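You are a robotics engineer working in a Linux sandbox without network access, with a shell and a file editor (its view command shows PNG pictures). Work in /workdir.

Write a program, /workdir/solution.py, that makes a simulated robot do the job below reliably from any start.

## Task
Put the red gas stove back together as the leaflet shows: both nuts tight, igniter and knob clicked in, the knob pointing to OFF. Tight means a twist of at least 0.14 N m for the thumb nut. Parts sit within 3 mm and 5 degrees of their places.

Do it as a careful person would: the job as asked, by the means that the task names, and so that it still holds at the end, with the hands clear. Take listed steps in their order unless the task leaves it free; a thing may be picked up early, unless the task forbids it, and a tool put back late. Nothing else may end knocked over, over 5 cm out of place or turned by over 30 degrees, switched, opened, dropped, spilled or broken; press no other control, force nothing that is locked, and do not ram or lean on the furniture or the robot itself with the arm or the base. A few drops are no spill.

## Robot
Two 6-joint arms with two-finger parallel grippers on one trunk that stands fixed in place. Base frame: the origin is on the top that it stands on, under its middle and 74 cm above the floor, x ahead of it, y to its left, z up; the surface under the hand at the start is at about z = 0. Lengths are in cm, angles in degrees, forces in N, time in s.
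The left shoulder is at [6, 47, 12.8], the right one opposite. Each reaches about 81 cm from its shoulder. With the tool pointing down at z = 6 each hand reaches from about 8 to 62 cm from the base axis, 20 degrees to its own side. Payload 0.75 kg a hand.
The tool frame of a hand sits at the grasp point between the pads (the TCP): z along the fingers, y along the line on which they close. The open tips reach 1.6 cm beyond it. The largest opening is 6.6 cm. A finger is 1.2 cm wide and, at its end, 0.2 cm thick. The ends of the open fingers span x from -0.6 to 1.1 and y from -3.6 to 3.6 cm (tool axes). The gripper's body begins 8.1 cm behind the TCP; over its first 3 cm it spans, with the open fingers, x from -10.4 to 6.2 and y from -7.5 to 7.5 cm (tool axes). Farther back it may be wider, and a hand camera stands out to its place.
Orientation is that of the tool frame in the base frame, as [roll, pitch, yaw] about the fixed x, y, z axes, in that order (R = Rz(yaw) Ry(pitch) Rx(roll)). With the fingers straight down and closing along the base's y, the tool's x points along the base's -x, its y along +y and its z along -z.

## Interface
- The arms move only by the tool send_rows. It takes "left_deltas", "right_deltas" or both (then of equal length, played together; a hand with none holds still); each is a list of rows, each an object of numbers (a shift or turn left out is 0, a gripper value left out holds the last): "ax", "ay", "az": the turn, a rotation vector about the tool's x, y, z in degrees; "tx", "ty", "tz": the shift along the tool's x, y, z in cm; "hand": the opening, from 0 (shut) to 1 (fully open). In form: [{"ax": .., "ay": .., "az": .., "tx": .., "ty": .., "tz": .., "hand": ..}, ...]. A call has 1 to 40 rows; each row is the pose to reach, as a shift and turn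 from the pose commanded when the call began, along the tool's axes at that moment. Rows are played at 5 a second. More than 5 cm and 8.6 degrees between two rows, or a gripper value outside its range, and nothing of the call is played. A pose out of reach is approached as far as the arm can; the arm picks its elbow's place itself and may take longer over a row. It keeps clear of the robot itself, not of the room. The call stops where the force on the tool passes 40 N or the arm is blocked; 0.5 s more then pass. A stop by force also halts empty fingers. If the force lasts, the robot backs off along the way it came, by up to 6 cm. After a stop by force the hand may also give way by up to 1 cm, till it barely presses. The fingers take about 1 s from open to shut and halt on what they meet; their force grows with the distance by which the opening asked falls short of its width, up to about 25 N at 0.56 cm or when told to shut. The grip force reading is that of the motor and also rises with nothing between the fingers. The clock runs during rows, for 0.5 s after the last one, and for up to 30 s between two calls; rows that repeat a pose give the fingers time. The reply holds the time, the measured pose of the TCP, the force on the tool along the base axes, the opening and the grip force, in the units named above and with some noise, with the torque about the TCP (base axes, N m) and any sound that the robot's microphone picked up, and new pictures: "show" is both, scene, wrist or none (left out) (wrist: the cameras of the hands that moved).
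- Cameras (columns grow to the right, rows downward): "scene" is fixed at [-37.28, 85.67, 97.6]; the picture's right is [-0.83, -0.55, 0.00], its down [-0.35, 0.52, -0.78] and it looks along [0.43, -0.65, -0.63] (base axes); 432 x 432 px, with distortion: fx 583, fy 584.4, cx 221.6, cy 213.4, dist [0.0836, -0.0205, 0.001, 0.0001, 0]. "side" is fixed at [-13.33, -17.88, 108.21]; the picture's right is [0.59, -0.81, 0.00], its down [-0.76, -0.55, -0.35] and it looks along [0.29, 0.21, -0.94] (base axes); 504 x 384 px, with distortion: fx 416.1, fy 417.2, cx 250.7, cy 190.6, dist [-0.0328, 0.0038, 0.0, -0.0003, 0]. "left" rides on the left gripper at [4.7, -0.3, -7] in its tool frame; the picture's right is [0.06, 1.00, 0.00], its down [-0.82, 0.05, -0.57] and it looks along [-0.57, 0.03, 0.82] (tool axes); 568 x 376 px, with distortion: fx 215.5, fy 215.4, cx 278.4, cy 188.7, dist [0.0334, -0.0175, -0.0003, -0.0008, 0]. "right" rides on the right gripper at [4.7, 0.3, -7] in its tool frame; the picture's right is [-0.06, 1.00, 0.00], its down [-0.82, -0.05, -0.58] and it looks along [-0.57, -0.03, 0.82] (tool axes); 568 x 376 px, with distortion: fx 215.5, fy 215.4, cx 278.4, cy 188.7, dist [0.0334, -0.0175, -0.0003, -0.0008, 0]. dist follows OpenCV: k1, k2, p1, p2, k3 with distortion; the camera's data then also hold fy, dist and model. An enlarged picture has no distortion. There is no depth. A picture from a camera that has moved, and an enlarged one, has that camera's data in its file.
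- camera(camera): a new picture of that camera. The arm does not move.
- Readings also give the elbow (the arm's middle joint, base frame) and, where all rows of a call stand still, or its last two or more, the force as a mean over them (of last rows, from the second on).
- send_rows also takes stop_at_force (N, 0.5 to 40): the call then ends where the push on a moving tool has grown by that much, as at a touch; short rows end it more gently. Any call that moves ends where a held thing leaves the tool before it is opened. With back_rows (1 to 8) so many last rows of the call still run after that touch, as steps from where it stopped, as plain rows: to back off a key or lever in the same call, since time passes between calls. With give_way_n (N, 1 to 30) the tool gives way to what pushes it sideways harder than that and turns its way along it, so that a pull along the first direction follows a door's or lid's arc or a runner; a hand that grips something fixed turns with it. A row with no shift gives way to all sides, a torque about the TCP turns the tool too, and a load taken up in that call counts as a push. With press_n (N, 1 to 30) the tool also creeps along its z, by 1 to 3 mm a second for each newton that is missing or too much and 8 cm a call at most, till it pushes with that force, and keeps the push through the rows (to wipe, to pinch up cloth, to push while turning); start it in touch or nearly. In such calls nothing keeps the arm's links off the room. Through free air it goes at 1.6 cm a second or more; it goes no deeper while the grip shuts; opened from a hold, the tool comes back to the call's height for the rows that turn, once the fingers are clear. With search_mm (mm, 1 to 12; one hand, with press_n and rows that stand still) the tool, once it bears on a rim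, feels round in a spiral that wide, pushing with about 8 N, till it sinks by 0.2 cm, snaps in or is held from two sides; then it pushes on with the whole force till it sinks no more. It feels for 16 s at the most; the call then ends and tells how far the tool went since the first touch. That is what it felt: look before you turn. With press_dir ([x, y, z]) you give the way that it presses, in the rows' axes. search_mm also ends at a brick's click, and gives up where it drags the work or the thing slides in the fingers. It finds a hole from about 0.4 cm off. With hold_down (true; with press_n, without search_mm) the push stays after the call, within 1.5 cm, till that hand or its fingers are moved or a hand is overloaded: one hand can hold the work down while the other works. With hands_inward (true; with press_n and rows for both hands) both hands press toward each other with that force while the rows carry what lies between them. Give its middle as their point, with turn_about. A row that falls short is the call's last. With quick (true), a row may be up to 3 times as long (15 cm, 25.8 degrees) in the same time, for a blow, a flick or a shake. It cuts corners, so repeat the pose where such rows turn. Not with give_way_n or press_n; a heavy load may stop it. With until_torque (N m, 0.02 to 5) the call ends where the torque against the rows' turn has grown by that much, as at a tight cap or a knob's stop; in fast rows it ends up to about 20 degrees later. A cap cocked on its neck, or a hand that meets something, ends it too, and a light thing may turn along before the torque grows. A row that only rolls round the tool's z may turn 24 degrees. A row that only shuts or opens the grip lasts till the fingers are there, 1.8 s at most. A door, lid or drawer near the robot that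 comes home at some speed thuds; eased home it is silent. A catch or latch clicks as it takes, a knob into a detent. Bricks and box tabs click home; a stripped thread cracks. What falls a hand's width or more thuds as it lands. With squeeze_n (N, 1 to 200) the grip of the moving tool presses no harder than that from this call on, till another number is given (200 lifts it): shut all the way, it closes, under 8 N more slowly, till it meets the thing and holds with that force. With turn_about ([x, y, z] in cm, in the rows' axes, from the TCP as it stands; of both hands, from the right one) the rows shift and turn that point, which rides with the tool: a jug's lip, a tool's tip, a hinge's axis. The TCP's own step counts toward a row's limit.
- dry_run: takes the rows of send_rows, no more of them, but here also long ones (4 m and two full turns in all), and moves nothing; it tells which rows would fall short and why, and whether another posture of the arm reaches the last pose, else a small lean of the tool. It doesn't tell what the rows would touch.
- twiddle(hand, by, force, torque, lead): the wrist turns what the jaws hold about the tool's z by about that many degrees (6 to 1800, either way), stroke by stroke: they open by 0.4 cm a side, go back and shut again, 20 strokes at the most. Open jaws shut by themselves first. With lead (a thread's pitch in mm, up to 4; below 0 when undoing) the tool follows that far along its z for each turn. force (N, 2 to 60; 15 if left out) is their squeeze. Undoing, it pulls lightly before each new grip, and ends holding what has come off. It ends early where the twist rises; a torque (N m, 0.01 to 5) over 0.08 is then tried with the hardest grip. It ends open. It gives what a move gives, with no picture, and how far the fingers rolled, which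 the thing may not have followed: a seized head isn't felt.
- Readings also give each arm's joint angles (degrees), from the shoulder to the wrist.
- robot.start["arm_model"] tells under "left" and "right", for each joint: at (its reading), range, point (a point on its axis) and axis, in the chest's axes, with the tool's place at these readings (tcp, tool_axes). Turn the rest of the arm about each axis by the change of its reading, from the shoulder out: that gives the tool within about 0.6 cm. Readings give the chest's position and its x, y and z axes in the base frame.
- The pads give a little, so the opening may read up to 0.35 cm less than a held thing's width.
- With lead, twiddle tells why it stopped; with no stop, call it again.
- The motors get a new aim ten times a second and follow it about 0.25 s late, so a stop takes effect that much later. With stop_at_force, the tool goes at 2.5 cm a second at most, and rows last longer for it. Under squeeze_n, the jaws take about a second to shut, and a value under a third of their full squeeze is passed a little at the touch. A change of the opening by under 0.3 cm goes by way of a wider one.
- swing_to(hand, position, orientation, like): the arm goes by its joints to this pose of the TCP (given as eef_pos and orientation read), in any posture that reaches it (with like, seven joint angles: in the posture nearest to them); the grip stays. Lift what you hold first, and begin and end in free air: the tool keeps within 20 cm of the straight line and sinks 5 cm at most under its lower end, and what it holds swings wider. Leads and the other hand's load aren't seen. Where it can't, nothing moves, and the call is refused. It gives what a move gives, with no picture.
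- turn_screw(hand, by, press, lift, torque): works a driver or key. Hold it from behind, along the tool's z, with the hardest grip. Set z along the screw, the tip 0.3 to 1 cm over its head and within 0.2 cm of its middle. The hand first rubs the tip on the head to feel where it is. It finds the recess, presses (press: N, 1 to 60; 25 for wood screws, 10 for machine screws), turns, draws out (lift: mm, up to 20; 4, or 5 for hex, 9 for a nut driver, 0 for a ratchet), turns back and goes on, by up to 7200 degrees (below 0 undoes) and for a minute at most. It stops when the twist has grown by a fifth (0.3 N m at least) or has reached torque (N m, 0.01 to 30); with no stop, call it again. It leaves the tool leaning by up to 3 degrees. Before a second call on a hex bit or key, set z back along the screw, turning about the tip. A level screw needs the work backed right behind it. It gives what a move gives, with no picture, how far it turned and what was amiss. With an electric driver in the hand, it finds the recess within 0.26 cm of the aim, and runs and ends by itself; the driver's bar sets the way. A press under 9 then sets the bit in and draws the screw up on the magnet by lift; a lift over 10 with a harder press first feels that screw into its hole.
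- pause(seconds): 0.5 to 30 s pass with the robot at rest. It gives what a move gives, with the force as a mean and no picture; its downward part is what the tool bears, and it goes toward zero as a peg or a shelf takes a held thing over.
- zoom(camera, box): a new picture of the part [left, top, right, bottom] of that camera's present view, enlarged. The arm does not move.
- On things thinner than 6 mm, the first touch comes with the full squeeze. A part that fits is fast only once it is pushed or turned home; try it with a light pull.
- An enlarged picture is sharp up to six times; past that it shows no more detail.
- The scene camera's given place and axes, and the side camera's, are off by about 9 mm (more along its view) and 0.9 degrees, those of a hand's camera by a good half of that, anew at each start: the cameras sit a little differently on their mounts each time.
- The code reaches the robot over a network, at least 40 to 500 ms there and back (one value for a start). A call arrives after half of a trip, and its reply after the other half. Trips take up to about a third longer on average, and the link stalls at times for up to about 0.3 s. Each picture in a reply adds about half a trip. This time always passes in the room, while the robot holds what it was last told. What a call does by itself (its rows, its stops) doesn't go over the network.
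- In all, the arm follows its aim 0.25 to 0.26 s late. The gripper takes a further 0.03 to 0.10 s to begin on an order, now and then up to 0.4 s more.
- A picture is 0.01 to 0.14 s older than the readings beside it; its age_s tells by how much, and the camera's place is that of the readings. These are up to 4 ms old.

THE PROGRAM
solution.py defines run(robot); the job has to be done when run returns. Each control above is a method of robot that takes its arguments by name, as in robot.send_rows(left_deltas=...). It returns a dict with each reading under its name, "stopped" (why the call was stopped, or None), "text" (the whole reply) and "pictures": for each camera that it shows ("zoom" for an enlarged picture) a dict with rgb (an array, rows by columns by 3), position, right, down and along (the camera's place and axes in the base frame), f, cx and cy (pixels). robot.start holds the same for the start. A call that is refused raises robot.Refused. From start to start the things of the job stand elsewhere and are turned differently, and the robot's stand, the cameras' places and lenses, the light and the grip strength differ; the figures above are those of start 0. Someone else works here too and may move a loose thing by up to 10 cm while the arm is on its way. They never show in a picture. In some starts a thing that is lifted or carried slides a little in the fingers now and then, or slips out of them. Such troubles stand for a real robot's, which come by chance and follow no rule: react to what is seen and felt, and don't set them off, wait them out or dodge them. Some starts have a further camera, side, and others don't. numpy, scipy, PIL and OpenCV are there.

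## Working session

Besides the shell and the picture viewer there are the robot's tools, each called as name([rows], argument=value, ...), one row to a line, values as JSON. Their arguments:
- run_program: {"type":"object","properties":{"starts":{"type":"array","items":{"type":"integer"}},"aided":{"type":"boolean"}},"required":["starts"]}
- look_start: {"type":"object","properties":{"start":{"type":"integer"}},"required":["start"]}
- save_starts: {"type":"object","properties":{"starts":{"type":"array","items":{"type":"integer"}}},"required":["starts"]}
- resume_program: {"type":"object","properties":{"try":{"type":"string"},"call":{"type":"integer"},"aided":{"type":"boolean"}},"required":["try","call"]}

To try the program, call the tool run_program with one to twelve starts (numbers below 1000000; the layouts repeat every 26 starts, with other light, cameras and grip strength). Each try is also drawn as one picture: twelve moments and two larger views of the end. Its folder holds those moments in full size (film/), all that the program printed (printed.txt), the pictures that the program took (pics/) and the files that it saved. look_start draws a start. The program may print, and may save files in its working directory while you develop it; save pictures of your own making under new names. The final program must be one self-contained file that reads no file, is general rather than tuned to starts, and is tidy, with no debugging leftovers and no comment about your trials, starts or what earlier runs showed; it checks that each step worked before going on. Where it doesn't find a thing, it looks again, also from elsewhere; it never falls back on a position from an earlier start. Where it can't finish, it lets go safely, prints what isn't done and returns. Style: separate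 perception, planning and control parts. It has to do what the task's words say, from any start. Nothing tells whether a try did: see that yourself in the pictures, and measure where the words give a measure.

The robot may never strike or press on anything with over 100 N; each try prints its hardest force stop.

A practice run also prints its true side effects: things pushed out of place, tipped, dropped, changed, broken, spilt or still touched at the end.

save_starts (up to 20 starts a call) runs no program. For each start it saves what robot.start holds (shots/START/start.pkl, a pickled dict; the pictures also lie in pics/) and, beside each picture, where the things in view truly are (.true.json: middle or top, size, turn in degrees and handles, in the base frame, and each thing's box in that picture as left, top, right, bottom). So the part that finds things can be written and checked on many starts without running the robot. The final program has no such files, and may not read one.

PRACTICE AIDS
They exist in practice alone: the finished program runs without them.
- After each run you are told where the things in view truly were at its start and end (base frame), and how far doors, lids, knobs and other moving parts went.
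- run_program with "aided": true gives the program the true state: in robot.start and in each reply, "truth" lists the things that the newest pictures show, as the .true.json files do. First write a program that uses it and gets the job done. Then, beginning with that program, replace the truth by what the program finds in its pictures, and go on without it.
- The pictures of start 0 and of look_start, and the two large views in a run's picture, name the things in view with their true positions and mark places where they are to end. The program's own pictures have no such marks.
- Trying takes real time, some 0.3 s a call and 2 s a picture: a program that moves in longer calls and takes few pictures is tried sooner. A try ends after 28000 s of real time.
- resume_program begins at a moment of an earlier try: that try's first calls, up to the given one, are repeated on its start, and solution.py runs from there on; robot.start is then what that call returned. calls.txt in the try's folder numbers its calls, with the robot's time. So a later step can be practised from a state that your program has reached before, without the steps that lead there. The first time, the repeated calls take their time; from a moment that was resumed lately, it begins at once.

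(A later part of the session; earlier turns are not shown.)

```bash
cd /workdir; cat src/80_skills.py
```

```text
# ======================================================================================
# Control: looking round, taking and putting
# ======================================================================================

class Fitter:
    """Both arms at work on the scene."""

    def __init__(self, robot):
        self.arms = [Arm(robot, side) for side in ('left', 'right')]
        self.arm = self.arms[0]  # the one at work
        self.scene = Scene([arm.chain.shoulder for arm in self.arms])
        self.sight = Sight(self.scene)
        self.album = []
        self.hunts = 0

    # ---- going about ----

    def load(self, arm):
        return next((thing for thing in self.scene.things if thing.holder is arm), None)

    def go(self, arm, goal, **options):
        thing = self.load(arm)
        points = apply(thing.local, thing.kind.skin) if thing else None
        arm.follow(plan_way(arm, drawn_in(arm, goal), self.scene.obstacles(thing), points), **options)

    def park(self, arm):
        goal = outpost(arm, arm.sign * 15, 25, 22)
        if distance(arm.frame[:3, 3], goal[:3, 3]) > 3:
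            self.go(arm, goal)

    def call_up(self, arm):
        """Puts this arm to work, and gets the other out of its way."""
        for other in self.arms:
            if other is not arm:
                self.park(other)
        self.arm = arm

    def face(self, place, back, height, lean=0.0, roll=0.0):
        """Takes a picture with the hand so far short of a place and at that height."""
        offset = place - self.arm.chain.shoulder
        goal = outpost(self.arm, heading(offset), max(np.hypot(*offset[:2]) - back, 15), height, lean, roll)
        self.shoot(goal)

    def shoot(self, goal):
        """Takes a picture from as near to this pose as there is room, and adds it to the album."""
        arm = self.arm
        self.go(arm, backed_off(arm, goal, self.scene.obstacles()), opening=FULL_OPENING, show='wrist')
        self.album.append((arm, arm.joints.copy(), arm.reply['pictures'][arm.side]))

    # ---- looking round ----

    def views(self, first=0):
        return [arm.view(picture, joints, FULL_OPENING) for arm, joints, picture in self.album[first:]]

    def pan(self, bearings, radius, height, lean):
        """Takes pictures round the arm's stand; bearings count outward."""
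        for bearing in bearings:
            self.shoot(outpost(self.arm, self.arm.sign * bearing, radius, height, lean))

    def pictures(self):
        return [picture for arm, _, picture in self.album if arm is self.arm]

    def survey(self):
        """Draws both hands in and takes the first pictures."""
        for arm in self.arms:
            arm.swing(arm.solve(outpost(arm, arm.joints[0], 16, 28, -10)))
        for self.arm in self.arms:
            self.pan(*PANS[0])
            self.arm.table = table_tone(self.pictures())

    def calibrate(self, arm, stove):
        """Calibrates an arm on views of the stove; gives the stove's pose as this arm sees it."""
        self.call_up(arm)
        guess, sightings = stove.frame, []
        arm.mount = find_fingers(self.pictures(), arm.mount, FULL_OPENING)[0]
        for viewpoint in CALIBRATION_POSES:
            self.face(stove.frame[:3, 3], *viewpoint)
            view = arm.look()
            fit = spot_stove(view, guess)
            if fit.support > 0.5:
                sightings.append((arm.joints.copy(), inverse(view.frame) @ fit.frame, fit))
                guess = raised(levelled(fit.frame), -fit.frame[2, 3])
            if len(sightings) == 4:
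                mount, finger_fit = find_fingers(self.pictures(), arm.mount, FULL_OPENING)
                arm.offsets, arm.mount, guess = calibrate(arm.chain, mount, finger_fit, sightings, guess)
                return levelled(guess)
        raise Trouble(f'the {arm.side} camera does not make out the stove')

    def take_bearings(self):
        """Finds the stove and the leaflet, and calibrates both arms so that they agree on where the stove is."""
        stove, leaflet = Thing(CASE, np.eye(4)), Thing(LEAFLET, np.eye(4))
        views = self.views()
        for thing, middle, half in ((stove, (32, 0), (34, 40)), (leaflet, (52, 0), (24, 40))):
            self.sight.search(views, thing, middle, half, least=0)
            self.scene.things.append(thing)
        seen = [self.calibrate(arm, stove) for arm in self.arms]
        stove.put(blend(*seen, 0.5))
        for arm, frame in zip(self.arms, seen):
            arm.rebase(stove.frame @ inverse(frame))
        self.sight.search(self.views(), leaflet, (52, 0), (24, 40), least=0)

    def find_parts(self):
        """Finds the loose parts, the rack with the prongs and the board with the igniter."""
        views = self.views()
        for kind in (PLATE, RACK, BOARD, BODY, RING, CAP, KNOB, NUT, NUT):
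            thing = Thing(kind, np.eye(4))
            self.scene.things.append(thing)
            content, places = {RACK: (PRONG, PRONGS_IN_RACK), BOARD: (IGNITER, [IGNITER_IN_BOARD])}.get(kind, (None, ()))
            for place in places:
                self.scene.things.append(Thing(content, place, thing, home=Seat(thing, place, HOLDER_DEPTH)))
            if not self.sight.search(views, thing, least=0.15):
                self.hunt(thing)

    def look_round(self, thing):
        """Looks for a thing near where it was last seen, from higher up, and then everywhere."""
        place, first, missing = thing.middle, len(self.album), thing
        self.call_up(min(self.arms, key=lambda arm: (self.load(arm) is not None, arm is not self.arm)))
        for viewpoint in SEARCH_POSES:
            self.face(place, *viewpoint)
            missing = self.sight.relocate(self.views(first), thing, place[:2], 14)
            if missing is None:
                return
        self.hunt(missing)

    def hunt(self, thing):
        """Looks for a thing all over the table, in ever wider rings."""
        first, self.hunts = len(self.album), self.hunts + 1
        arms = sorted(self.arms, key=lambda arm: distance(arm.chain.shoulder, thing.middle))
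        for pan, arm in itertools.product(PANS[::-1], arms):
            if self.hunts <= MOST_HUNTS and self.load(arm) is None:
                self.call_up(arm)
                self.pan(*pan)
                if self.sight.search(self.views(first), thing):
                    return
        if self.hunts > MOST_HUNTS or not self.sight.search(self.views(first), thing, least=0.1):
            raise DeadEnd(f'the {thing.kind.name} is nowhere to be seen')

    def close_up(self, thing, *points):
        return self.arm.zoom(np.vstack([thing.skin, *points]))

    def check_on(self, thing):
        """Corrects the pose of a thing under the hand; tells whether it is there."""
        view = self.arm.look()
        found = self.sight.track_root(view, thing.root)
        if found and thing.holder:
            found = self.sight.track_rider(view, thing)
        elif found and thing.kind is NUT:
            found = self.sight.read_nut(view, self.close_up(thing), thing)
        if found and thing.kind is KNOB:
            self.sight.read_pointer(view, thing)
        return found

    # ---- taking ----

    def reach_for(self, thing, move):
        """Brings the open fingers round a thing; gives False if it turns out to lie otherwise than planned."""
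        arm, grip = move.arm, move.grip
        self.call_up(arm)
        thing.put(move.source, thing.holder)
        thing.grip = grip
        height = headroom(apply(thing.frame @ grip.tool, finger_points(grip.width / 2)), self.scene.bodies(), 1.5)
        self.go(arm, raised(thing.frame @ grip.tool, height), opening=grip.gape, show='wrist')
        if not self.check_on(thing):
            self.sight.refuted.append((thing.root.kind, thing.root.frame))
            self.look_round(thing)
            return False
        if distance(thing.frame[:3, 3], move.source[:3, 3]) > 1.5 or angle_between(thing.frame, move.source) > 15:
            return False
        self.close_in(thing)
        return True

    def close_in(self, thing):
        """Lowers the open fingers round a thing; for a flat thing they feel for the table."""
        arm, grip = self.arm, thing.grip
        flat = apply(thing.frame @ grip.tool, finger_points(grip.gape))[:, 2].min() < 0.15

        def goal():
            return raised(thing.frame @ grip.tool, 0.4 * flat)

        arm.move(goal(), 0.8)
        for _ in range(3):
            arm.settle(goal(), grip.pad, 0.07, (-0.15, 0.15))
            self.sight.track(self.close_up(thing), thing, 0.15, 0.05, 0.3, 3, least=0.3)
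            error = arm.error(goal(), grip.pad)
            if np.hypot(*error[:2]) < 0.13 and abs(error[2]) < 0.2:
                break
        if np.abs(error).max() > 0.45:
            raise Trouble(f'the hand does not get to the {thing.kind.name}')
        if flat:
            arm.land(raised(goal(), -0.5), grip.pad)
            arm.sink(raised(goal(), -0.65), grip.pad)

    def lift(self, thing):
        """Closes the fingers on a thing and lifts it clear."""
        arm, grip = self.arm, thing.grip
        arm.set_fingers(0)
        if not arm.holds(grip):
            raise Trouble(f'the fingers did not close on the {thing.kind.name}')
        if thing.holder is None:
            thing.home = Seat(None, thing.frame)
        thing.put(thing.frame, arm)
        thing.local[1, 3] += (grip.pad - apply(thing.local @ grip.tool, grip.pad))[1]
        self.lift_clear(thing)

    def lift_clear(self, thing):
        self.arm.rise(headroom(thing.skin, self.scene.bodies(thing), 1.0) + 0.5, 0.4)

    def let_go(self, gape):
        """Opens the fingers and takes them up and away."""
        arm = self.arm
        arm.set_fingers(gape)
        height = headroom(apply(arm.frame, finger_points(arm.opening)), self.scene.bodies(), 1.5)
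        arm.rise(max(height, 3), show='wrist')

    # ---- putting ----

    def approach(self, thing, seat):
        """Brings the held thing over its seat; gives the seat, turned as it suits the arm, and whether it is seen."""
        arm, grip = thing.holder, replace(thing.grip, tool=inverse(thing.local))
        frame = best_seating(arm, thing.kind, seat, grip, self.scene.obstacles(thing))[1]
        seat = replace(seat, local=seat.local @ inverse(seat.frame) @ frame, depth=max(seat.depth - grip.short, 0))
        height = headroom(apply(frame, thing.kind.skin), self.scene.bodies(thing), 1.8)
        self.call_up(arm)
        self.go(arm, raised(frame, max(height, seat.depth + 2.5)) @ grip.tool, show='wrist')
        return seat, self.sight_seat(thing, seat)

    def sight_seat(self, thing, seat):
        """Measures the held thing and its seat anew; tells whether the seat was seen."""
        if not self.arm.holds(thing.grip):
            raise Trouble(f'the {thing.kind.name} is no longer in the hand')
        view = self.arm.look()
        seen = seat.holder is None or self.sight.track_root(view, seat.holder.root)
        if seen and seat.holder and seat.holder.kind is PLATE:
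            self.sight.track(view, seat.holder, 0.05, 0.03, 0.1, 0.4, least=0.55, reach=4)
        if not self.sight.track_held(self.close_up(thing, seat.frame[:3, 3]), thing) and seat is not thing.home:
            raise Trouble(f'the {thing.kind.name} does not lie in the hand as it should')
        return seen

    def put(self, thing, seat):
        """Lowers the held thing into its seat, and keeps hold of it."""
        arm = thing.holder
        turned, seen = self.approach(thing, seat)
        if not seen:
            self.look_round(seat.holder.root)
            turned, _ = self.approach(thing, seat)

        def goal(height, peck):
            return raised(turned.frame @ shift(*np.multiply(peck, seat.peck)), height) @ inverse(thing.local)

        arm.sounds.clear()
        for peck in PECKS:
            arm.move(goal(turned.depth + 0.45, peck), 0.8, show='wrist')
            self.sight_seat(thing, seat)
            foot = thing.local[:3, 3]
            arm.settle(goal(turned.depth + 0.45, peck), foot, 0.2, (-0.2, 0.3))
            with suppress(Bump):
                arm.land(goal(max(turned.depth - 0.3, 0), peck), foot)
                if self.push_home(goal(0, peck), foot, turned):
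                    return
            if seat.clicks and 'heard: snap' in arm.sounds:
                return
            arm.rise(0.4)
        raise Trouble(f'the {thing.kind.name} does not go into its place')

    def push_home(self, goal, foot, seat):
        """Sinks the foot of a held thing to the goal; presses harder only on what is in its guide and has to click."""
        arm = self.arm
        height = arm.sink(goal, foot)
        for force in (5, 10, 14, 20):
            if 'heard: snap' in arm.sounds if seat.clicks else height < 0.15:
                break
            if force > 5 and not (seat.clicks and height < seat.depth - 0.25):
                break
            arm.press(force, foot)
            height = arm.error(goal, foot)[2]
        if seat.clicks:
            return 'heard: snap' in arm.sounds
        return seat.holder is None or height < max(0.4 * seat.depth, 0.2) and np.hypot(*arm.error(goal, foot)[:2]) < 0.5

    def seat(self, thing, seat):
        """Notes that the thing in the hand now belongs to its seat."""
        thing.put(seat.frame @ turn(z=yaw_of(inverse(seat.frame) @ thing.frame)), seat.holder)

    def screw_down(self, nut, seat):
        """Turns a nut, stroke by stroke, till it has twice in a row resisted with the twist of a tight one."""
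        arm, top = self.arm, nut.local
        tool = inverse(nut.frame) @ arm.frame
        tool[:2, 3] -= apply(tool, nut.grip.pad)[:2]
        nut.grip = replace(nut.grip, tool=tool)
        wrist, gape, turned, resisted = arm.joints[5], nut.grip.width + 0.65, 0, 0
        for stroke in range(MOST_STROKES):
            angle = STROKE / 2 if resisted else STROKE
            resisted = resisted + 1 if arm.roll(angle, 0, until_torque=TIGHT) else 0
            turned += 0 if resisted else angle
            nut.local = raised(top, -min(PITCH * turned / 360, top[2, 3] - seat.local[2, 3] + seat.thread))
            if resisted == 2:
                arm.roll(wrist + STROKE / 2 - arm.command[5], gape)
                return
            check = stroke % 4 == 0 or resisted or not arm.holds(nut.grip)
            arm.roll(wrist - arm.command[5], gape, show='wrist' if check else 'none')
            if check:
                self.sight.track_root(arm.look(), nut.root)
                off, askew = self.sight.misfit(self.close_up(nut), nut)
                if turned < 360 and (off > 0.5 or askew > 12):
                    raise Trouble('the nut has come off its stud')
            arm.settle(nut.frame @ tool, nut.grip.pad, 0.08 if check else 0.15, (-0.2, 0.2), tries=3)
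        raise DeadEnd('a nut does not get tight')

    def measure(self, thing):
        """How far and by how many degrees a thing is seen to be from its pose, taken from all else in the view."""
        root, holder, local = thing.root, thing.holder, thing.local
        thing.put(thing.frame)
        self.sight.track_root(self.arm.look(), root)
        thing.holder, thing.local = holder, local
        view = self.close_up(thing)
        return view, *self.sight.misfit(view, thing)

    def inspect(self, thing, seat, leniency=1.0):
        """Looks at a thing from above and from the side; tells whether it sits in its seat, else notes where it is."""
        above, *first = self.measure(thing)
        self.face(thing.middle, 5 + thing.kind.size / 2, thing.middle[2] + 3 + thing.kind.size / 4, 20)
        aside, *second = self.measure(thing)
        misfits = np.array([first, second])
        seen = misfits[np.isfinite(misfits[:, 0])]
        if len(seen) and (seen < leniency * np.array([0.35, seat.play])).all():
            thing.home = seat
            return True
        for view in (aside, above):
            self.sight.track_astray(view, thing)
        return False

    def release(self, thing, seat, leniency=1.0):
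        """Lets go of a thing in its seat; tells whether it is there."""
        self.let_go(thing.grip.gape)
        if seat.holder is None:
            thing.home = seat
            return self.check_on(thing)
        return seat.clicks or self.inspect(thing, seat, leniency)

    # ---- fitting ----

    def bring(self, thing, seat, spare_seats):
        """Moves a thing to its seat, by way of stops if need be, and keeps hold of it there."""
        for _ in range(MOST_MOVES):
            move = plan_step(self.scene, self.arms, thing, seat, spare_seats)
            if move is None:
                raise Trouble(f'no way to move the {thing.kind.name}')
            if self.reach_for(thing, move):
                self.lift(thing)
                self.put(thing, move.seat)
                self.seat(thing, move.seat)
                if move.seat is seat:
                    return move.arm
                self.release(thing, move.seat)
        raise Trouble(f'the {thing.kind.name} keeps getting away')

    def empty_hand(self, thing):
        """Puts a thing back if it is still in the hand, and takes the hand away; tells whether it was."""
        if thing.holder in self.arms:
            self.arm = thing.holder
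            if self.arm.holds(thing.grip):
                self.lift_clear(thing)
                self.put(thing, thing.home)
                self.seat(thing, thing.home)
                return self.release(thing, thing.home)
            if level_distance(thing.middle, thing.home.frame[:3, 3]) < 12:
                thing.put(thing.home.frame, thing.home.holder)
            else:
                thing.put(shift(*thing.middle[:2]))
        self.let_go(thing.grip.gape if thing.grip else FULL_OPENING)
        return False

    def install(self, thing, seat, spare_seats=()):
        """Fits a thing in its seat, and tries again where that goes wrong."""
        arm = None
        for attempt in range(MOST_ATTEMPTS):
            try:
                if attempt and not self.empty_hand(thing):
                    self.look_round(thing)
                if not (arm and is_fast(thing, seat)):
                    arm = self.bring(thing, seat, spare_seats)
                elif seat.thread and not self.reach_for(thing, Move(arm, thing.grip, thing.frame, seat)):
                    continue
                if seat.thread:
                    self.screw_down(thing, seat)
                if self.release(thing, seat, 1 + 0.2 * attempt):
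                    return
                raise Trouble(f'the {thing.kind.name} does not sit right')
            except Trouble as trouble:
                print(f'Trying again: {trouble}.')
        raise DeadEnd(f'the {thing.kind.name} could not be fitted')

    def wind_up(self):
        """Sets down whatever is held, and takes both hands clear."""
        for self.arm in self.arms:
            thing = self.load(self.arm)
            with suppress(Trouble, DeadEnd):
                if thing:
                    self.empty_hand(thing)
            with suppress(Trouble):
                if self.load(self.arm):
                    self.lay_down(thing)
            with suppress(Trouble):
                if self.arm.opening < FULL_OPENING - 0.3:
                    self.let_go(max(self.arm.opening + 1, 3))
                self.park(self.arm)

    def lay_down(self, thing):
        """Lowers the held thing onto a free part of the table by feel, and lets go."""
        arm = self.arm
        for place in free_places(self.scene, thing, [arm], 1):
            goal = place @ pose(axes=thing.frame[:3, :3])
            goal = raised(goal, -apply(goal, thing.kind.skin)[:, 2].min()) @ inverse(thing.local)
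            self.go(arm, raised(goal, 2.5))
            with suppress(Bump):
                arm.sink(raised(goal, -1), thing.grip.pad)
            thing.put(thing.frame)
            self.let_go(thing.grip.gape)
```

```bash
cd /workdir; cat src/45_sight.py src/60_plans.py
```

```text
# ======================================================================================
# Perception: keeping the scene up to date
# ======================================================================================

TABLE_TOP = (28, 0), (44, 72)  # middle and half size of where things may be


class Sight:
    """Finds things in views and keeps their poses in step with what the views show."""

    def __init__(self, scene):
        self.scene = scene
        self.refuted = []  # (kind, pose) of what a closer look did not bear out

    def whole(self, thing):
        """The solids of a thing with all that rides on it, and the other bodies."""
        riders = [other for other in self.scene.things if other.rides_on(thing)]
        solids = thing.kind.solids + [solid.moved(inverse(thing.frame) @ rider.frame)
                                      for rider in riders for solid in rider.kind.solids]
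        return solids, self.scene.obstacles(thing, *riders)

    def levels(self, views, thing, middle, half):
        """Yields (chart, height, paints) for the table and, for a thing that may tumble, the ledges on it."""
        yield Chart(views, self.whole(thing)[1], middle, half, 1.0 if thing.kind.size > 30 else 0.5), 0.0, ['table']
        for owner in self.scene.things if thing.kind.lying else ():
            reach = owner.kind.size / 2
            if owner.kind.ledge and (np.abs(owner.middle[:2] - middle) < np.add(half, reach)).all():
                family = [other for other in self.scene.things if other.root is owner.root]
                chart = Chart(views, self.scene.obstacles(thing, *family), owner.middle[:2], (reach, reach), 0.5)
                height, paint = owner.kind.ledge
                yield chart, owner.frame[2, 3] + height, ['floor' if owner.root.kind is CASE else 'table', paint]

    def yaws(self, thing, period):
        """The turns worth trying: the leaflet faces the robot, and the stove, once found, is not turned round."""
        if thing.kind is LEAFLET:
            return -10, 0, 10
        if thing.kind is CASE and thing in self.scene.things:
            return yaw_of(thing.frame) + np.arange(-40, 41, 10)
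        return np.arange(0, period or 1, 10 if thing.kind.size > 5 else 30)

    def rivals(self, views, thing, middle, half):
        """(quality, pose) of the likeliest places of a thing on this part of the table, the best first."""
        kind, (solids, others), found = thing.kind, self.whole(thing), []
        for (chart, height, paints), rest in itertools.product(self.levels(views, thing, middle, half), kind.rests):
            upright = tilt_of(rest) < 1
            period = kind.period if upright else 360
            for place in chart.candidates(solids, raised(rest, height), self.yaws(thing, period), period, 4, paints):
                if self.credit(kind, place, others):
                    quality, frame = verify(views, solids, place, others, 16 if kind.size > 30 else 6)
                    frame = slid(place, raised(frame, place[2, 3] - frame[2, 3]))
                    likelihood = (0.7 if kind.stands and not upright else 1.0) * (0.8 if height else 1.0)
                    found.append((quality * likelihood * self.credit(kind, frame, others), frame))
        return sorted(found, key=itemgetter(0), reverse=True)

    def credit(self, kind, frame, others):
        """How credible a place is: not in the air or in something else, and hardly where the thing was missed."""
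        middle, foot = apply(frame, kind.middle), apply(frame, kind.skin)[:, 2].min()
        room = min(0.6, 0.8 * (middle[2] - foot))
        if kind.size < 30 and (least_gap(middle[None], others, room) < room
                               or least_gap(np.array([[*middle[:2], foot - 0.1]]), others, 0.1) > 0):
            return 0.0
        return 0.5 ** sum(other is kind and distance(apply(place, kind.middle), middle) < 1.5
                          for other, place in self.refuted)

    def search(self, views, thing, middle=TABLE_TOP[0], half=TABLE_TOP[1], least=0.28):
        """Looks for a thing on the table; tells whether it is there."""
        for quality, frame in self.rivals(views, thing, middle, half)[:1]:
            if quality >= least:
                thing.put(frame)
                return True
        return False

    def relocate(self, views, thing, middle, half):
        """Looks for a thing in its holder and on the table; gives what is still missing, it or its holder, or None."""
        missing = thing.root
        if (thing is not missing or missing.kind is CASE) and self.track_root(views[-1], missing):
            if thing is missing or self.track_rider(views[-1], thing):
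                return None
            missing = thing
        return None if self.search(views, missing, middle, np.full(2, half + missing.kind.size), 0.33) else missing

    def fit(self, view, thing, pivot, spread, shifts=((0, 0, 0),), reach=10.0):
        """Fits a thing from these shifts of its pose; shifts and spread are along the axes of the pivot."""
        solids, others = self.whole(thing)
        start = thing.frame
        starts = [pivot @ pose(move) @ inverse(pivot) @ start for move in shifts]
        if thing.kind is NUT and view.enlarged:
            solids, starts = KNURLED, [frame @ turn(z=angle) for frame in starts for angle in (0, 4, 8)]
        fit = best_fit([view], solids, starts, spread, others, reach, pivot=inverse(start) @ pivot)
        if not thing.kind.period:
            fit.frame = fit.frame @ turn(z=-rotation_vector(inverse(start) @ fit.frame)[2])
        return fit

    def track(self, view, thing, across, height, tilt, yaw, least=0.4, step=0.0, reach=10.0):
        """Moves a resting thing to where the view shows it, given these doubts; tells whether it is there."""
        shifts = [frame[:3, 3] for frame in around(np.eye(4), step)] if step else [np.zeros(3)]
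        pivot = pose(apply(thing.frame, thing.kind.middle * UP))
        fit = self.fit(view, thing, pivot, (across, across, height, tilt, tilt, yaw), shifts, reach)
        if fit.support < least or fit.points < 12:
            return False
        thing.put(fit.frame if thing.kind is CASE else slid(thing.frame, fit.frame), thing.holder)
        return True

    def track_root(self, view, thing):
        """Corrects the pose of a thing that is on the table; tells whether it is there."""
        if thing.kind is not CASE:
            return self.track(view, thing, 0.6, 0.15, 0.3, 8, step=0.6, least=0.38 if thing.kind is NUT else 0.5)
        before = thing.local
        thing.put(levelled(before))
        found = self.track(view, thing, 0.4, 0.2, 0.5, 1, reach=12, step=0.5, least=0.45)
        if not found:
            thing.put(before)
        return found

    def track_rider(self, view, thing):
        """Corrects the pose of a thing that rests on another; tells whether it is there."""
        return self.track(view, thing, 0.1, 0.1, 0.3, 2, reach=4) or self.track_astray(view, thing)

    def track_astray(self, view, thing):
        """Looks for a thing that may have come to rest beside or askew in its seat; tells whether it is there."""
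        shifts = [raised(frame, height)[:3, 3] for height in (0.2, 1.0) for frame in around(np.eye(4), 0.7)]
        fit = self.fit(view, thing, pose(thing.middle), (0.5, 0.5, 0.4, 8, 8, 8), shifts, view.focal[0] / 25)
        if fit.support < 0.5 or fit.points < 12:
            return False
        thing.put(fit.frame, thing.holder)
        return True

    def track_held(self, view, thing):
        """Corrects the pose of a thing in the hand, where it can slide and turn between the pads."""
        pivot = thing.holder.frame @ pose(thing.grip.pad)
        fit = self.fit(view, thing, pivot, (0.1, 0.06, 0.1, 1.0, 2.0, 2.0))
        for step, pitch, reach in ((0.3, 8, 16), (0.6, 15, 30)):
            if fit.support < 0.5:
                shifts = [(x * step, 0, z * step) for x in (0, -1, 1) for z in (0, 1.4, -1)]
                wide = self.fit(view, thing, pivot, (step, 0.06, step, 1.5, pitch, 2.0), shifts, reach)
                fit = wide if wide.support > fit.support + 0.08 else fit
        if fit.support >= 0.3:
            thing.put(fit.frame, thing.holder)
        return fit.support >= 0.3

    def misfit(self, view, thing):
        """How far, across the line of sight, and by how many degrees a resting thing is seen to be from its pose."""
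        fit = self.fit(view, thing, pose(thing.middle), (0.25, 0.25, 0.25, 3, 3, 3), reach=view.focal[0] / 40 + 4)
        if fit.support < 0.4:
            return np.inf, np.inf
        sightline = unit(thing.middle - view.frame[:3, 3])
        off = np.linalg.norm(np.cross(apply(fit.frame, thing.kind.middle) - thing.middle, sightline))
        return off, angle_between(fit.frame, thing.frame)

    def read_pointer(self, view, knob):
        """Turns the knob's pose by half a turn if its white mark is at the other end."""
        marks = [[(end * x, 0, 2.8) for x in np.linspace(0.5, 1.3, 9)] for end in (1, -1)]
        ahead, behind = view.colours(view.project(apply(knob.frame, marks))).mean((1, 2))
        if behind > ahead:
            knob.local = knob.local @ turn(z=180)

    def read_nut(self, whole, close, nut):
        """Finds out how a loose nut rests: on its side by its parallel ribs, and which way round by its outline."""
        parallel, yaw = grain(close, nut.middle + 0.7 * unit(close.frame[:3, 3] - nut.middle), 0.6)
        lying, others, rated = [turn(z=yaw + end) @ NUT.lying[0] for end in (0, 180)], self.scene.obstacles(nut), []
        for rest in lying if parallel > 0.45 else (np.eye(4), NUT_ON_ITS_HEAD):
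            rest = min((rest @ spin for spin in NUT.turns), key=lambda frame: angle_between(frame, nut.frame))
            middle = apply(rest, NUT.middle)
            place = close.on_plane(close.project(nut.middle), nut.skin[:, 2].min() + middle[2])
            start = pose(place - middle) @ rest
            fits = [fit_pose([view], NUT.solids, start, (0.3, 0.3, 0.1, 0.5, 0.5, 2), others, view.focal[0] / 40,
                             inverse(start) @ pose(place)) for view in (whole, close)]
            as_thought = angle_between(start, nut.frame) < 30
            rated.append((np.mean([fit.support for fit in fits]) + 0.05 * as_thought, slid(start, fits[-1].frame)))
        support, frame = max(rated, key=itemgetter(0))
        if support > 0.4:
            nut.put(frame)
        return support > 0.4


# ======================================================================================
# Planning: grasps and ways
# ======================================================================================

# Poses for looking at a place: (distance short of it, height, lean, roll).
CALIBRATION_POSES = [(6, 20, 0, 0), (6, 19, 0, 75), (6, 19, 0, -75), (13, 15, 25, 0),
                     (10, 24, 8, 0), (8, 21, 10, 45), (8, 21, 10, -45)]
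# Rings of pictures round an arm's stand: (bearings, radius, height, lean).
PANS = [((-85, -45, -5, 35), 15, 33, 4), ((50, 20, -10, -40, -70, -100), 32, 24, 0)]
SEARCH_POSES = [(6, 20, 0, 0), (0, 22, 0, 90), (0, 22, 0, -90), (14, 26, 5, 0)]
MOST_ATTEMPTS, MOST_MOVES, MOST_HUNTS, MOST_STROKES = 6, 10, 8, 48
PITCH = 0.1                   # of the studs
TIGHT = 0.16                  # N m
STROKE = 70                   # how far the hand turns a nut before it takes a new grip
STROKE_HEADINGS = (125, -55)  # of the hand in the stove's frame, so that a stroke passes the burner
NO_WAY = 50.0                 # costs from here on stand for what cannot be done
DETOUR = 6.0                  # the cost of a stop on the way
PECKS = [(0, 0), (0, 0), (1, 0), (-1, 0), (0, 1), (0, -1), (2, 0), (-2, 0)]


def outpost(arm, bearing, radius, height, lean=0.0, roll=0.0):
    """A pose of the hand at this bearing and distance from the arm's stand."""
    place = arm.chain.shoulder * (1, 1, 0) + radius * rotation(bearing * UP)[:, 0] + height * UP
    return hand_pose(place, bearing + roll, lean)


def drawn_in(arm, tool, least_bend=18):
    """The pose itself, or the nearest one toward the shoulder that the arm reaches."""
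    inward = pose(0.25 * unit((arm.chain.shoulder - tool[:3, 3]) * (1, 1, 0)))
    for _ in range(200):
        if arm.chain.solve(tool)[2] > least_bend:
            break
        tool = inward @ tool
    return tool


def clearance(tool, opening, obstacles):
    """The room round the hand in cm; its body counts with 1 cm less than its fingers, and 2 cm is plenty."""
    return min(least_gap(apply(tool, finger_points(opening)), obstacles, 2.0),
               least_gap(apply(tool, HAND_POINTS), obstacles, 3.0) - 1.0)


def backed_off(arm, tool, obstacles):
    """The pose itself, or the nearest one toward the shoulder that is in reach and has plenty of room."""
    tool = drawn_in(arm, tool)
    inward = pose(unit((arm.chain.shoulder - tool[:3, 3]) * (1, 1, 0)) + 0.3 * UP)
    for _ in range(25):
        if clearance(tool, FULL_OPENING, obstacles) >= 2:
            break
        tool = inward @ tool
    return tool


def headroom(points, obstacles, room):
    """How far the points must rise to have that much room."""
    return next((height for height in np.arange(0, 9, 0.5) if least_gap(points + height * UP, obstacles, room) >= room), 9)


def plan_way(arm, goal, obstacles, load=None):
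    """Joint readings that lead over the obstacles to the goal; load holds the points of a held thing."""
    outline = np.concatenate([finger_points(arm.opening), HAND_POINTS, *([] if load is None else [load])])
    chain = arm.chain

    def room(joints):
        """The gap to the known things, and the height over the table."""
        points = apply(chain.forward(joints + arm.offsets), outline)
        return least_gap(points, obstacles, 3.0), points[:, 2].min()

    def climb(tool, height, radius):
        rise = max(height - tool[2, 3], 0)
        steps = [arm.solve(drawn_in(arm, raised(tool, part))) for part in np.linspace(0, rise, int(rise / 3) + 2)[1:]]
        top = drawn_in(arm, raised(tool, rise))
        inward = (chain.shoulder - top[:3, 3]) * (1, 1, 0)
        if np.linalg.norm(inward) > radius:
            steps.append(arm.solve(pose(inward - radius * unit(inward)) @ top))
        return [np.clip(step, chain.LOWEST + 2, chain.HIGHEST - 2) for step in steps]

    end = arm.solve(goal)
    ends = room(arm.joints), room(end)
    ways = [[end]] + [climb(arm.frame, height, radius) + climb(goal, height, radius)[::-1] + [end]
                      for height in (10, 15, 20, 25, 31) for radius in (np.inf, 33, 25)]
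    best, best_slack = None, -np.inf
    for way in ways:
        steps = np.concatenate([np.linspace(a, b, int(np.abs(b - a).max() / 3) + 2)[1:]
                                for a, b in zip([arm.joints, *way], way)])
        places = np.array([apply(chain.forward(step + arm.offsets), TIPS) for step in steps])
        asides = [np.linalg.norm((places - apply(tool, TIPS))[:, :2], axis=1) for tool in (arm.frame, goal)]
        needed = np.minimum(*(np.multiply(gaps, 0.8) - 0.15 + 0.3 * aside[:, None] for gaps, aside in zip(ends, asides)))
        slack = ([room(step) for step in steps] - np.minimum(needed, (2.5, 7.0))).min()
        if slack > best_slack:
            best, best_slack = way, slack
        if slack >= 0:
            break
    if best_slack < -1.5:
        raise Trouble(f'no free way for the {arm.side} arm')
    return best


@dataclass
class Move:
    """One arm takes a thing, seen as source, in this grip and brings it to the seat."""

    arm: object
    grip: Grip
    source: np.ndarray
    seat: Seat
    cost: float = 0.0


def slant(tool):
    """A cost for how far the hand leans, which it does best round the line on which it closes."""
    lean = 180 - tilt_of(tool)
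    return (lean / 21) ** 2 + (tool[2, 1] / 0.15) ** 2 + 0.15 * (tool[2, 0] > 0.05) + NO_WAY * (lean > 57)


def strain(arm, tool):
    """A cost for the hand's slant, and for how near to its limits the arm is at this pose and just above it."""
    joints = arm.chain.solve(tool)
    room = min(arm.chain.room(joints), arm.chain.room(arm.chain.solve(raised(tool, 2.5))))
    return (slant(tool) + max(14 - room, 0) ** 2 / 40 + NO_WAY * (room < 2)
            + (joints[5] / 200) ** 2 + (joints[3] / 100) ** 2)


def crowding(arm, tool, opening, obstacles):
    """A cost for how near the hand is to the obstacles, and to the arm's stand, from which the robot keeps off."""
    room, fingers = clearance(tool, opening, obstacles), apply(tool, finger_points(opening))
    from_stand = np.linalg.norm((fingers[fingers[:, 2] < 11] - arm.chain.shoulder)[:, :2], axis=1).min(initial=99)
    return (0.2 / room if room > 0.05 else NO_WAY - 10 * room) + 2 * max(12.5 - from_stand, 0) ** 2


def best_turn(arm, options, grip, obstacles, limit=np.inf):
    """(cost, pose) of the best among these poses of a thing for the hand to be at it; no pose if all pass limit."""
    best = limit, None
    rated = [(strain(arm, option @ grip.tool), option) for option in options if slant(option @ grip.tool) < limit]
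    for cost, option in sorted(rated, key=itemgetter(0)):
        if cost >= best[0]:
            break
        best = min(best, (cost + crowding(arm, option @ grip.tool, grip.gape, obstacles), option), key=itemgetter(0))
    return best


def tipped(kind, frame, grip):
    """A pose on the table, tipped as far as the thing drops back from if that makes the hand lean less."""
    tool = frame @ grip.tool
    angle = min(180 - tilt_of(tool) - 28, kind.slack)
    if angle <= 0 or abs(tool[2, 1]) > 0.2:
        return frame
    result = swung(frame, apply(frame, kind.middle), angle * unit(np.cross(UP, tool[:3, 2])))
    return raised(result, apply(frame, kind.skin)[:, 2].min() - apply(result, kind.skin)[:, 2].min())


def best_seating(arm, kind, seat, grip, obstacles, limit=np.inf):
    """(cost, pose) of the best way to hold a thing in its seat; no pose if all pass limit."""
    if seat.thread:
        return best_screwing(arm, seat, grip, limit)
    options = [raised(seat.frame, grip.short) @ spin for spin in kind.turns]
    if seat.holder is None:
        options = [tipped(kind, option, grip) for option in options]
    return best_turn(arm, options, grip, obstacles, limit)


def best_screwing(arm, seat, grip, limit):
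    """(cost, pose) of a nut from which the wrist can roll through a stroke; at full stretch it tilts a little."""
    best, foot = (limit, None), seat.frame[:3, 3]
    sideways = unit(np.cross(foot - arm.chain.shoulder, UP))
    for angle, tilt in itertools.product(STROKE_HEADINGS, (0, 2, 4, 6, 8)):
        option = swung(seat.frame @ turn(z=angle - yaw_of(grip.tool)), foot, tilt * sideways)
        cost = max(strain(arm, option @ grip.tool @ turn(z=roll)) for roll in (0, STROKE))
        cost += (DETOUR / 2 + tilt ** 2 / 30) * (tilt > 0) + NO_WAY * (tilt_of(grip.tool) < 175)
        best = min(best, (cost, option), key=itemgetter(0))
    return best


def plan_move(arms, kind, source, seat, obstacles, limit=NO_WAY):
    """The best way for one of the arms to bring a thing from source to the seat, or None if all pass limit."""
    arms = [arm for arm in arms if all(level_distance(arm.chain.shoulder, end[:3, 3]) < 80 for end in (source, seat.frame))]
    sources, best = [source @ spin for spin in kind.turns], None
    rated = [(min(slant(frame @ grip.tool) for frame in sources), grip) for grip in kind.grips]
    for (least, grip), arm in itertools.product(sorted(rated, key=itemgetter(0)), arms):
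        if least >= limit:
            break
        taking, taken = best_turn(arm, sources, grip, obstacles, limit)
        if taken is not None:
            seating, seated = best_seating(arm, kind, seat, grip, obstacles, limit - taking)
            if seated is not None:
                limit = taking + seating
                best = Move(arm, grip, taken, seat, limit)
    return best


def plan_route(arms, thing, seat, stops, obstacles):
    """The first move of the best route to the seat: straight there, or by a stop from which either arm takes it on."""
    best = plan_move(arms, thing.kind, thing.frame, seat, obstacles)
    least = best.cost if best else NO_WAY
    for stop in stops if least > DETOUR else ():
        second = plan_move(arms, thing.kind, stop.frame, seat, obstacles, least - DETOUR)
        first = second and plan_move(arms, thing.kind, thing.frame, stop, obstacles, least - DETOUR - second.cost)
        if first:
            best, least = first, first.cost + second.cost + DETOUR
    return best


def free_places(scene, thing, arms, count):
    """Poses of free places on the table, some way apart, the handiest for all these arms first."""
    obstacles, rated, places = scene.obstacles(thing), [], []
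    for place in itertools.product(np.arange(2, 54, 2.5), np.arange(-50, 51, 2.5)):
        reaches = [level_distance(arm.chain.shoulder, place) for arm in arms]
        if max(reaches) < 68 and min(reaches) > 22:
            column = [(*place, z) for z in (0.5, 2, 4, 8)]
            room = min(solid.gap(apply(inverse(frame), column)).min() for solids, frame in obstacles for solid in solids)
            room -= thing.kind.size / 2
            if room > 1.5:
                rated.append((max(max(reaches) - 54, 0) + 8 / room + 0.02 * level_distance(thing.middle, place), place))
    for _, place in sorted(rated):
        if all(distance(place, other) > 4.5 for other in places):
            places.append(place)
    return [shift(*place) for place in places[:count]]


def upright_stops(scene, thing, arms, spare_seats):
    """Yields the seats in which a thing can wait upright, those within reach of the nearest arm last."""
    yield from spare_seats
    if thing.kind.stands:
        places = free_places(scene, thing, arms, 6) + free_places(scene, thing, [nearest(arms, thing.frame)], 2)
        yield from (Seat(None, place) for place in places)


def lying_stops(scene, thing, arms):
    """Yields places where a thing can be laid on its side, turned in several ways."""
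    for place in free_places(scene, thing, [nearest(arms, thing.frame)], 1):
        for yaw, rest in itertools.product(range(0, 360, 45), thing.kind.lying):
            yield Seat(None, place @ turn(z=yaw) @ rest)


def plan_step(scene, arms, thing, seat, spare_seats):
    """The next move toward the seat. A fallen thing that cannot get there by one stop is first stood up."""
    obstacles = scene.obstacles(thing)
    move = plan_route(arms, thing, seat, upright_stops(scene, thing, arms, spare_seats), obstacles)
    if move is None and tilt_of(thing.frame) > 45:
        for stop in reversed([seat, *upright_stops(scene, thing, arms, spare_seats)]):
            move = move or plan_route(arms, thing, stop, lying_stops(scene, thing, arms), obstacles)
    return move


def is_fast(thing, seat):
    """Whether a thing that was put into a seat which locks it is still there."""
    return ((seat.clicks or seat.thread) and thing.holder is seat.holder and tilt_of(thing.frame) < 10
            and level_distance(thing.frame[:3, 3], seat.frame[:3, 3]) < 0.4)


def nearest(arms, frame):
    return min(arms, key=lambda arm: distance(arm.chain.shoulder, frame[:3, 3]))


def best_pairing(scene, arms, things, seats):
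    """(thing, seat) pairs such that as few things as possible need a stop on their way."""
    def cost(thing, seat):
        move = plan_move(arms, thing.kind, thing.frame, seat, scene.obstacles(thing), 2 * DETOUR)
        return move.cost if move else 2 * DETOUR

    pairings = [list(zip(order, seats)) for order in itertools.permutations(things)]
    return min(pairings, key=lambda pairs: sum(cost(*pair) for pair in pairs))
```

```bash
cd /workdir; cat exp/harness.py exp/j2.py dev/w.sh
```

```text
# ---- development harness ----
import pickle, time, base64, zlib
np.set_printoptions(precision=2, suppress=True, linewidth=200)
class Logged:
    def __init__(s, robot):
        s._r = robot; s.start = robot.start; s.Refused = robot.Refused; s.log = []; s.tag = ''; s.n = 0; s.state = {}
    def __getattr__(s, name):
        def call(**k):
            r = getattr(s._r, name)(**k); s.n += 1
            s.state.update({a: b for a, b in r.items() if a not in ('pictures', 'truth', 'text')})
            s.log.append(dict(name=name, tag=s.tag, args=k, r=r, state=dict(s.state)))
            return r
        return call
    def save(s): pickle.dump(s.log, open('log.pkl', 'wb'))
def down(p, az=0, tilt=0): return pose(p) @ turn(z=az) @ turn(y=180 - tilt)
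def dump(name, fit, scale=1):
    for k, t in enumerate(fit.traces):
        im = t.view.rgb.copy(); uv = t.view.project(apply(fit.frame, t.points)); w = t.match(fit.frame, 1.5)[1]
        for p, q in zip(uv, w): cv2.circle(im, tuple(int(round(c * 16)) for c in p), 12, (0, 255, 0) if q > .15 else (255, 0, 255), -1, cv2.LINE_AA, 4)
        cv2.imwrite(f'fit_{name}_{k}.png', im[:, :, ::-1])
_run=run
_fi=Fitter.__init__
def fi_(s,r): CUR['F']=s;_fi(s,r)
Fitter.__init__=fi_
_fp=Fitter.find_parts
def fp_(s): _fp(s);check_truth(s,CUR['R']);CUR['R'].tag=''
Fitter.find_parts=fp_
for n in ('look_round','hunt'):
    def mk(old):
        def new(s,*a):
            R=CUR['R'];R.tag='keep_'+old.__name__
            try:
                R.camera(camera='scene');return old(s,*a)
            finally: R.tag=''
        return new
    setattr(Fitter,n,mk(getattr(Fitter,n)))
def run(robot):
    R=Logged(robot);CUR['R']=R;R.tag='keep'
    try: _run(R)
    except Exception as e:
        log(traceback.format_exc());print('FAILED',repr(e))
    finally: finish(R)
#!/bin/bash
# w.sh RUN FROM TO [exclude-regex] : lines of dev.txt between two calls
awk -v a=$2 -v b=$3 '$1+0>=a && $1+0<=b' /workdir/runs/*$1/dev.txt | grep -v "${4:-NOTHING}" | cut -c1-${W:-170}
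```

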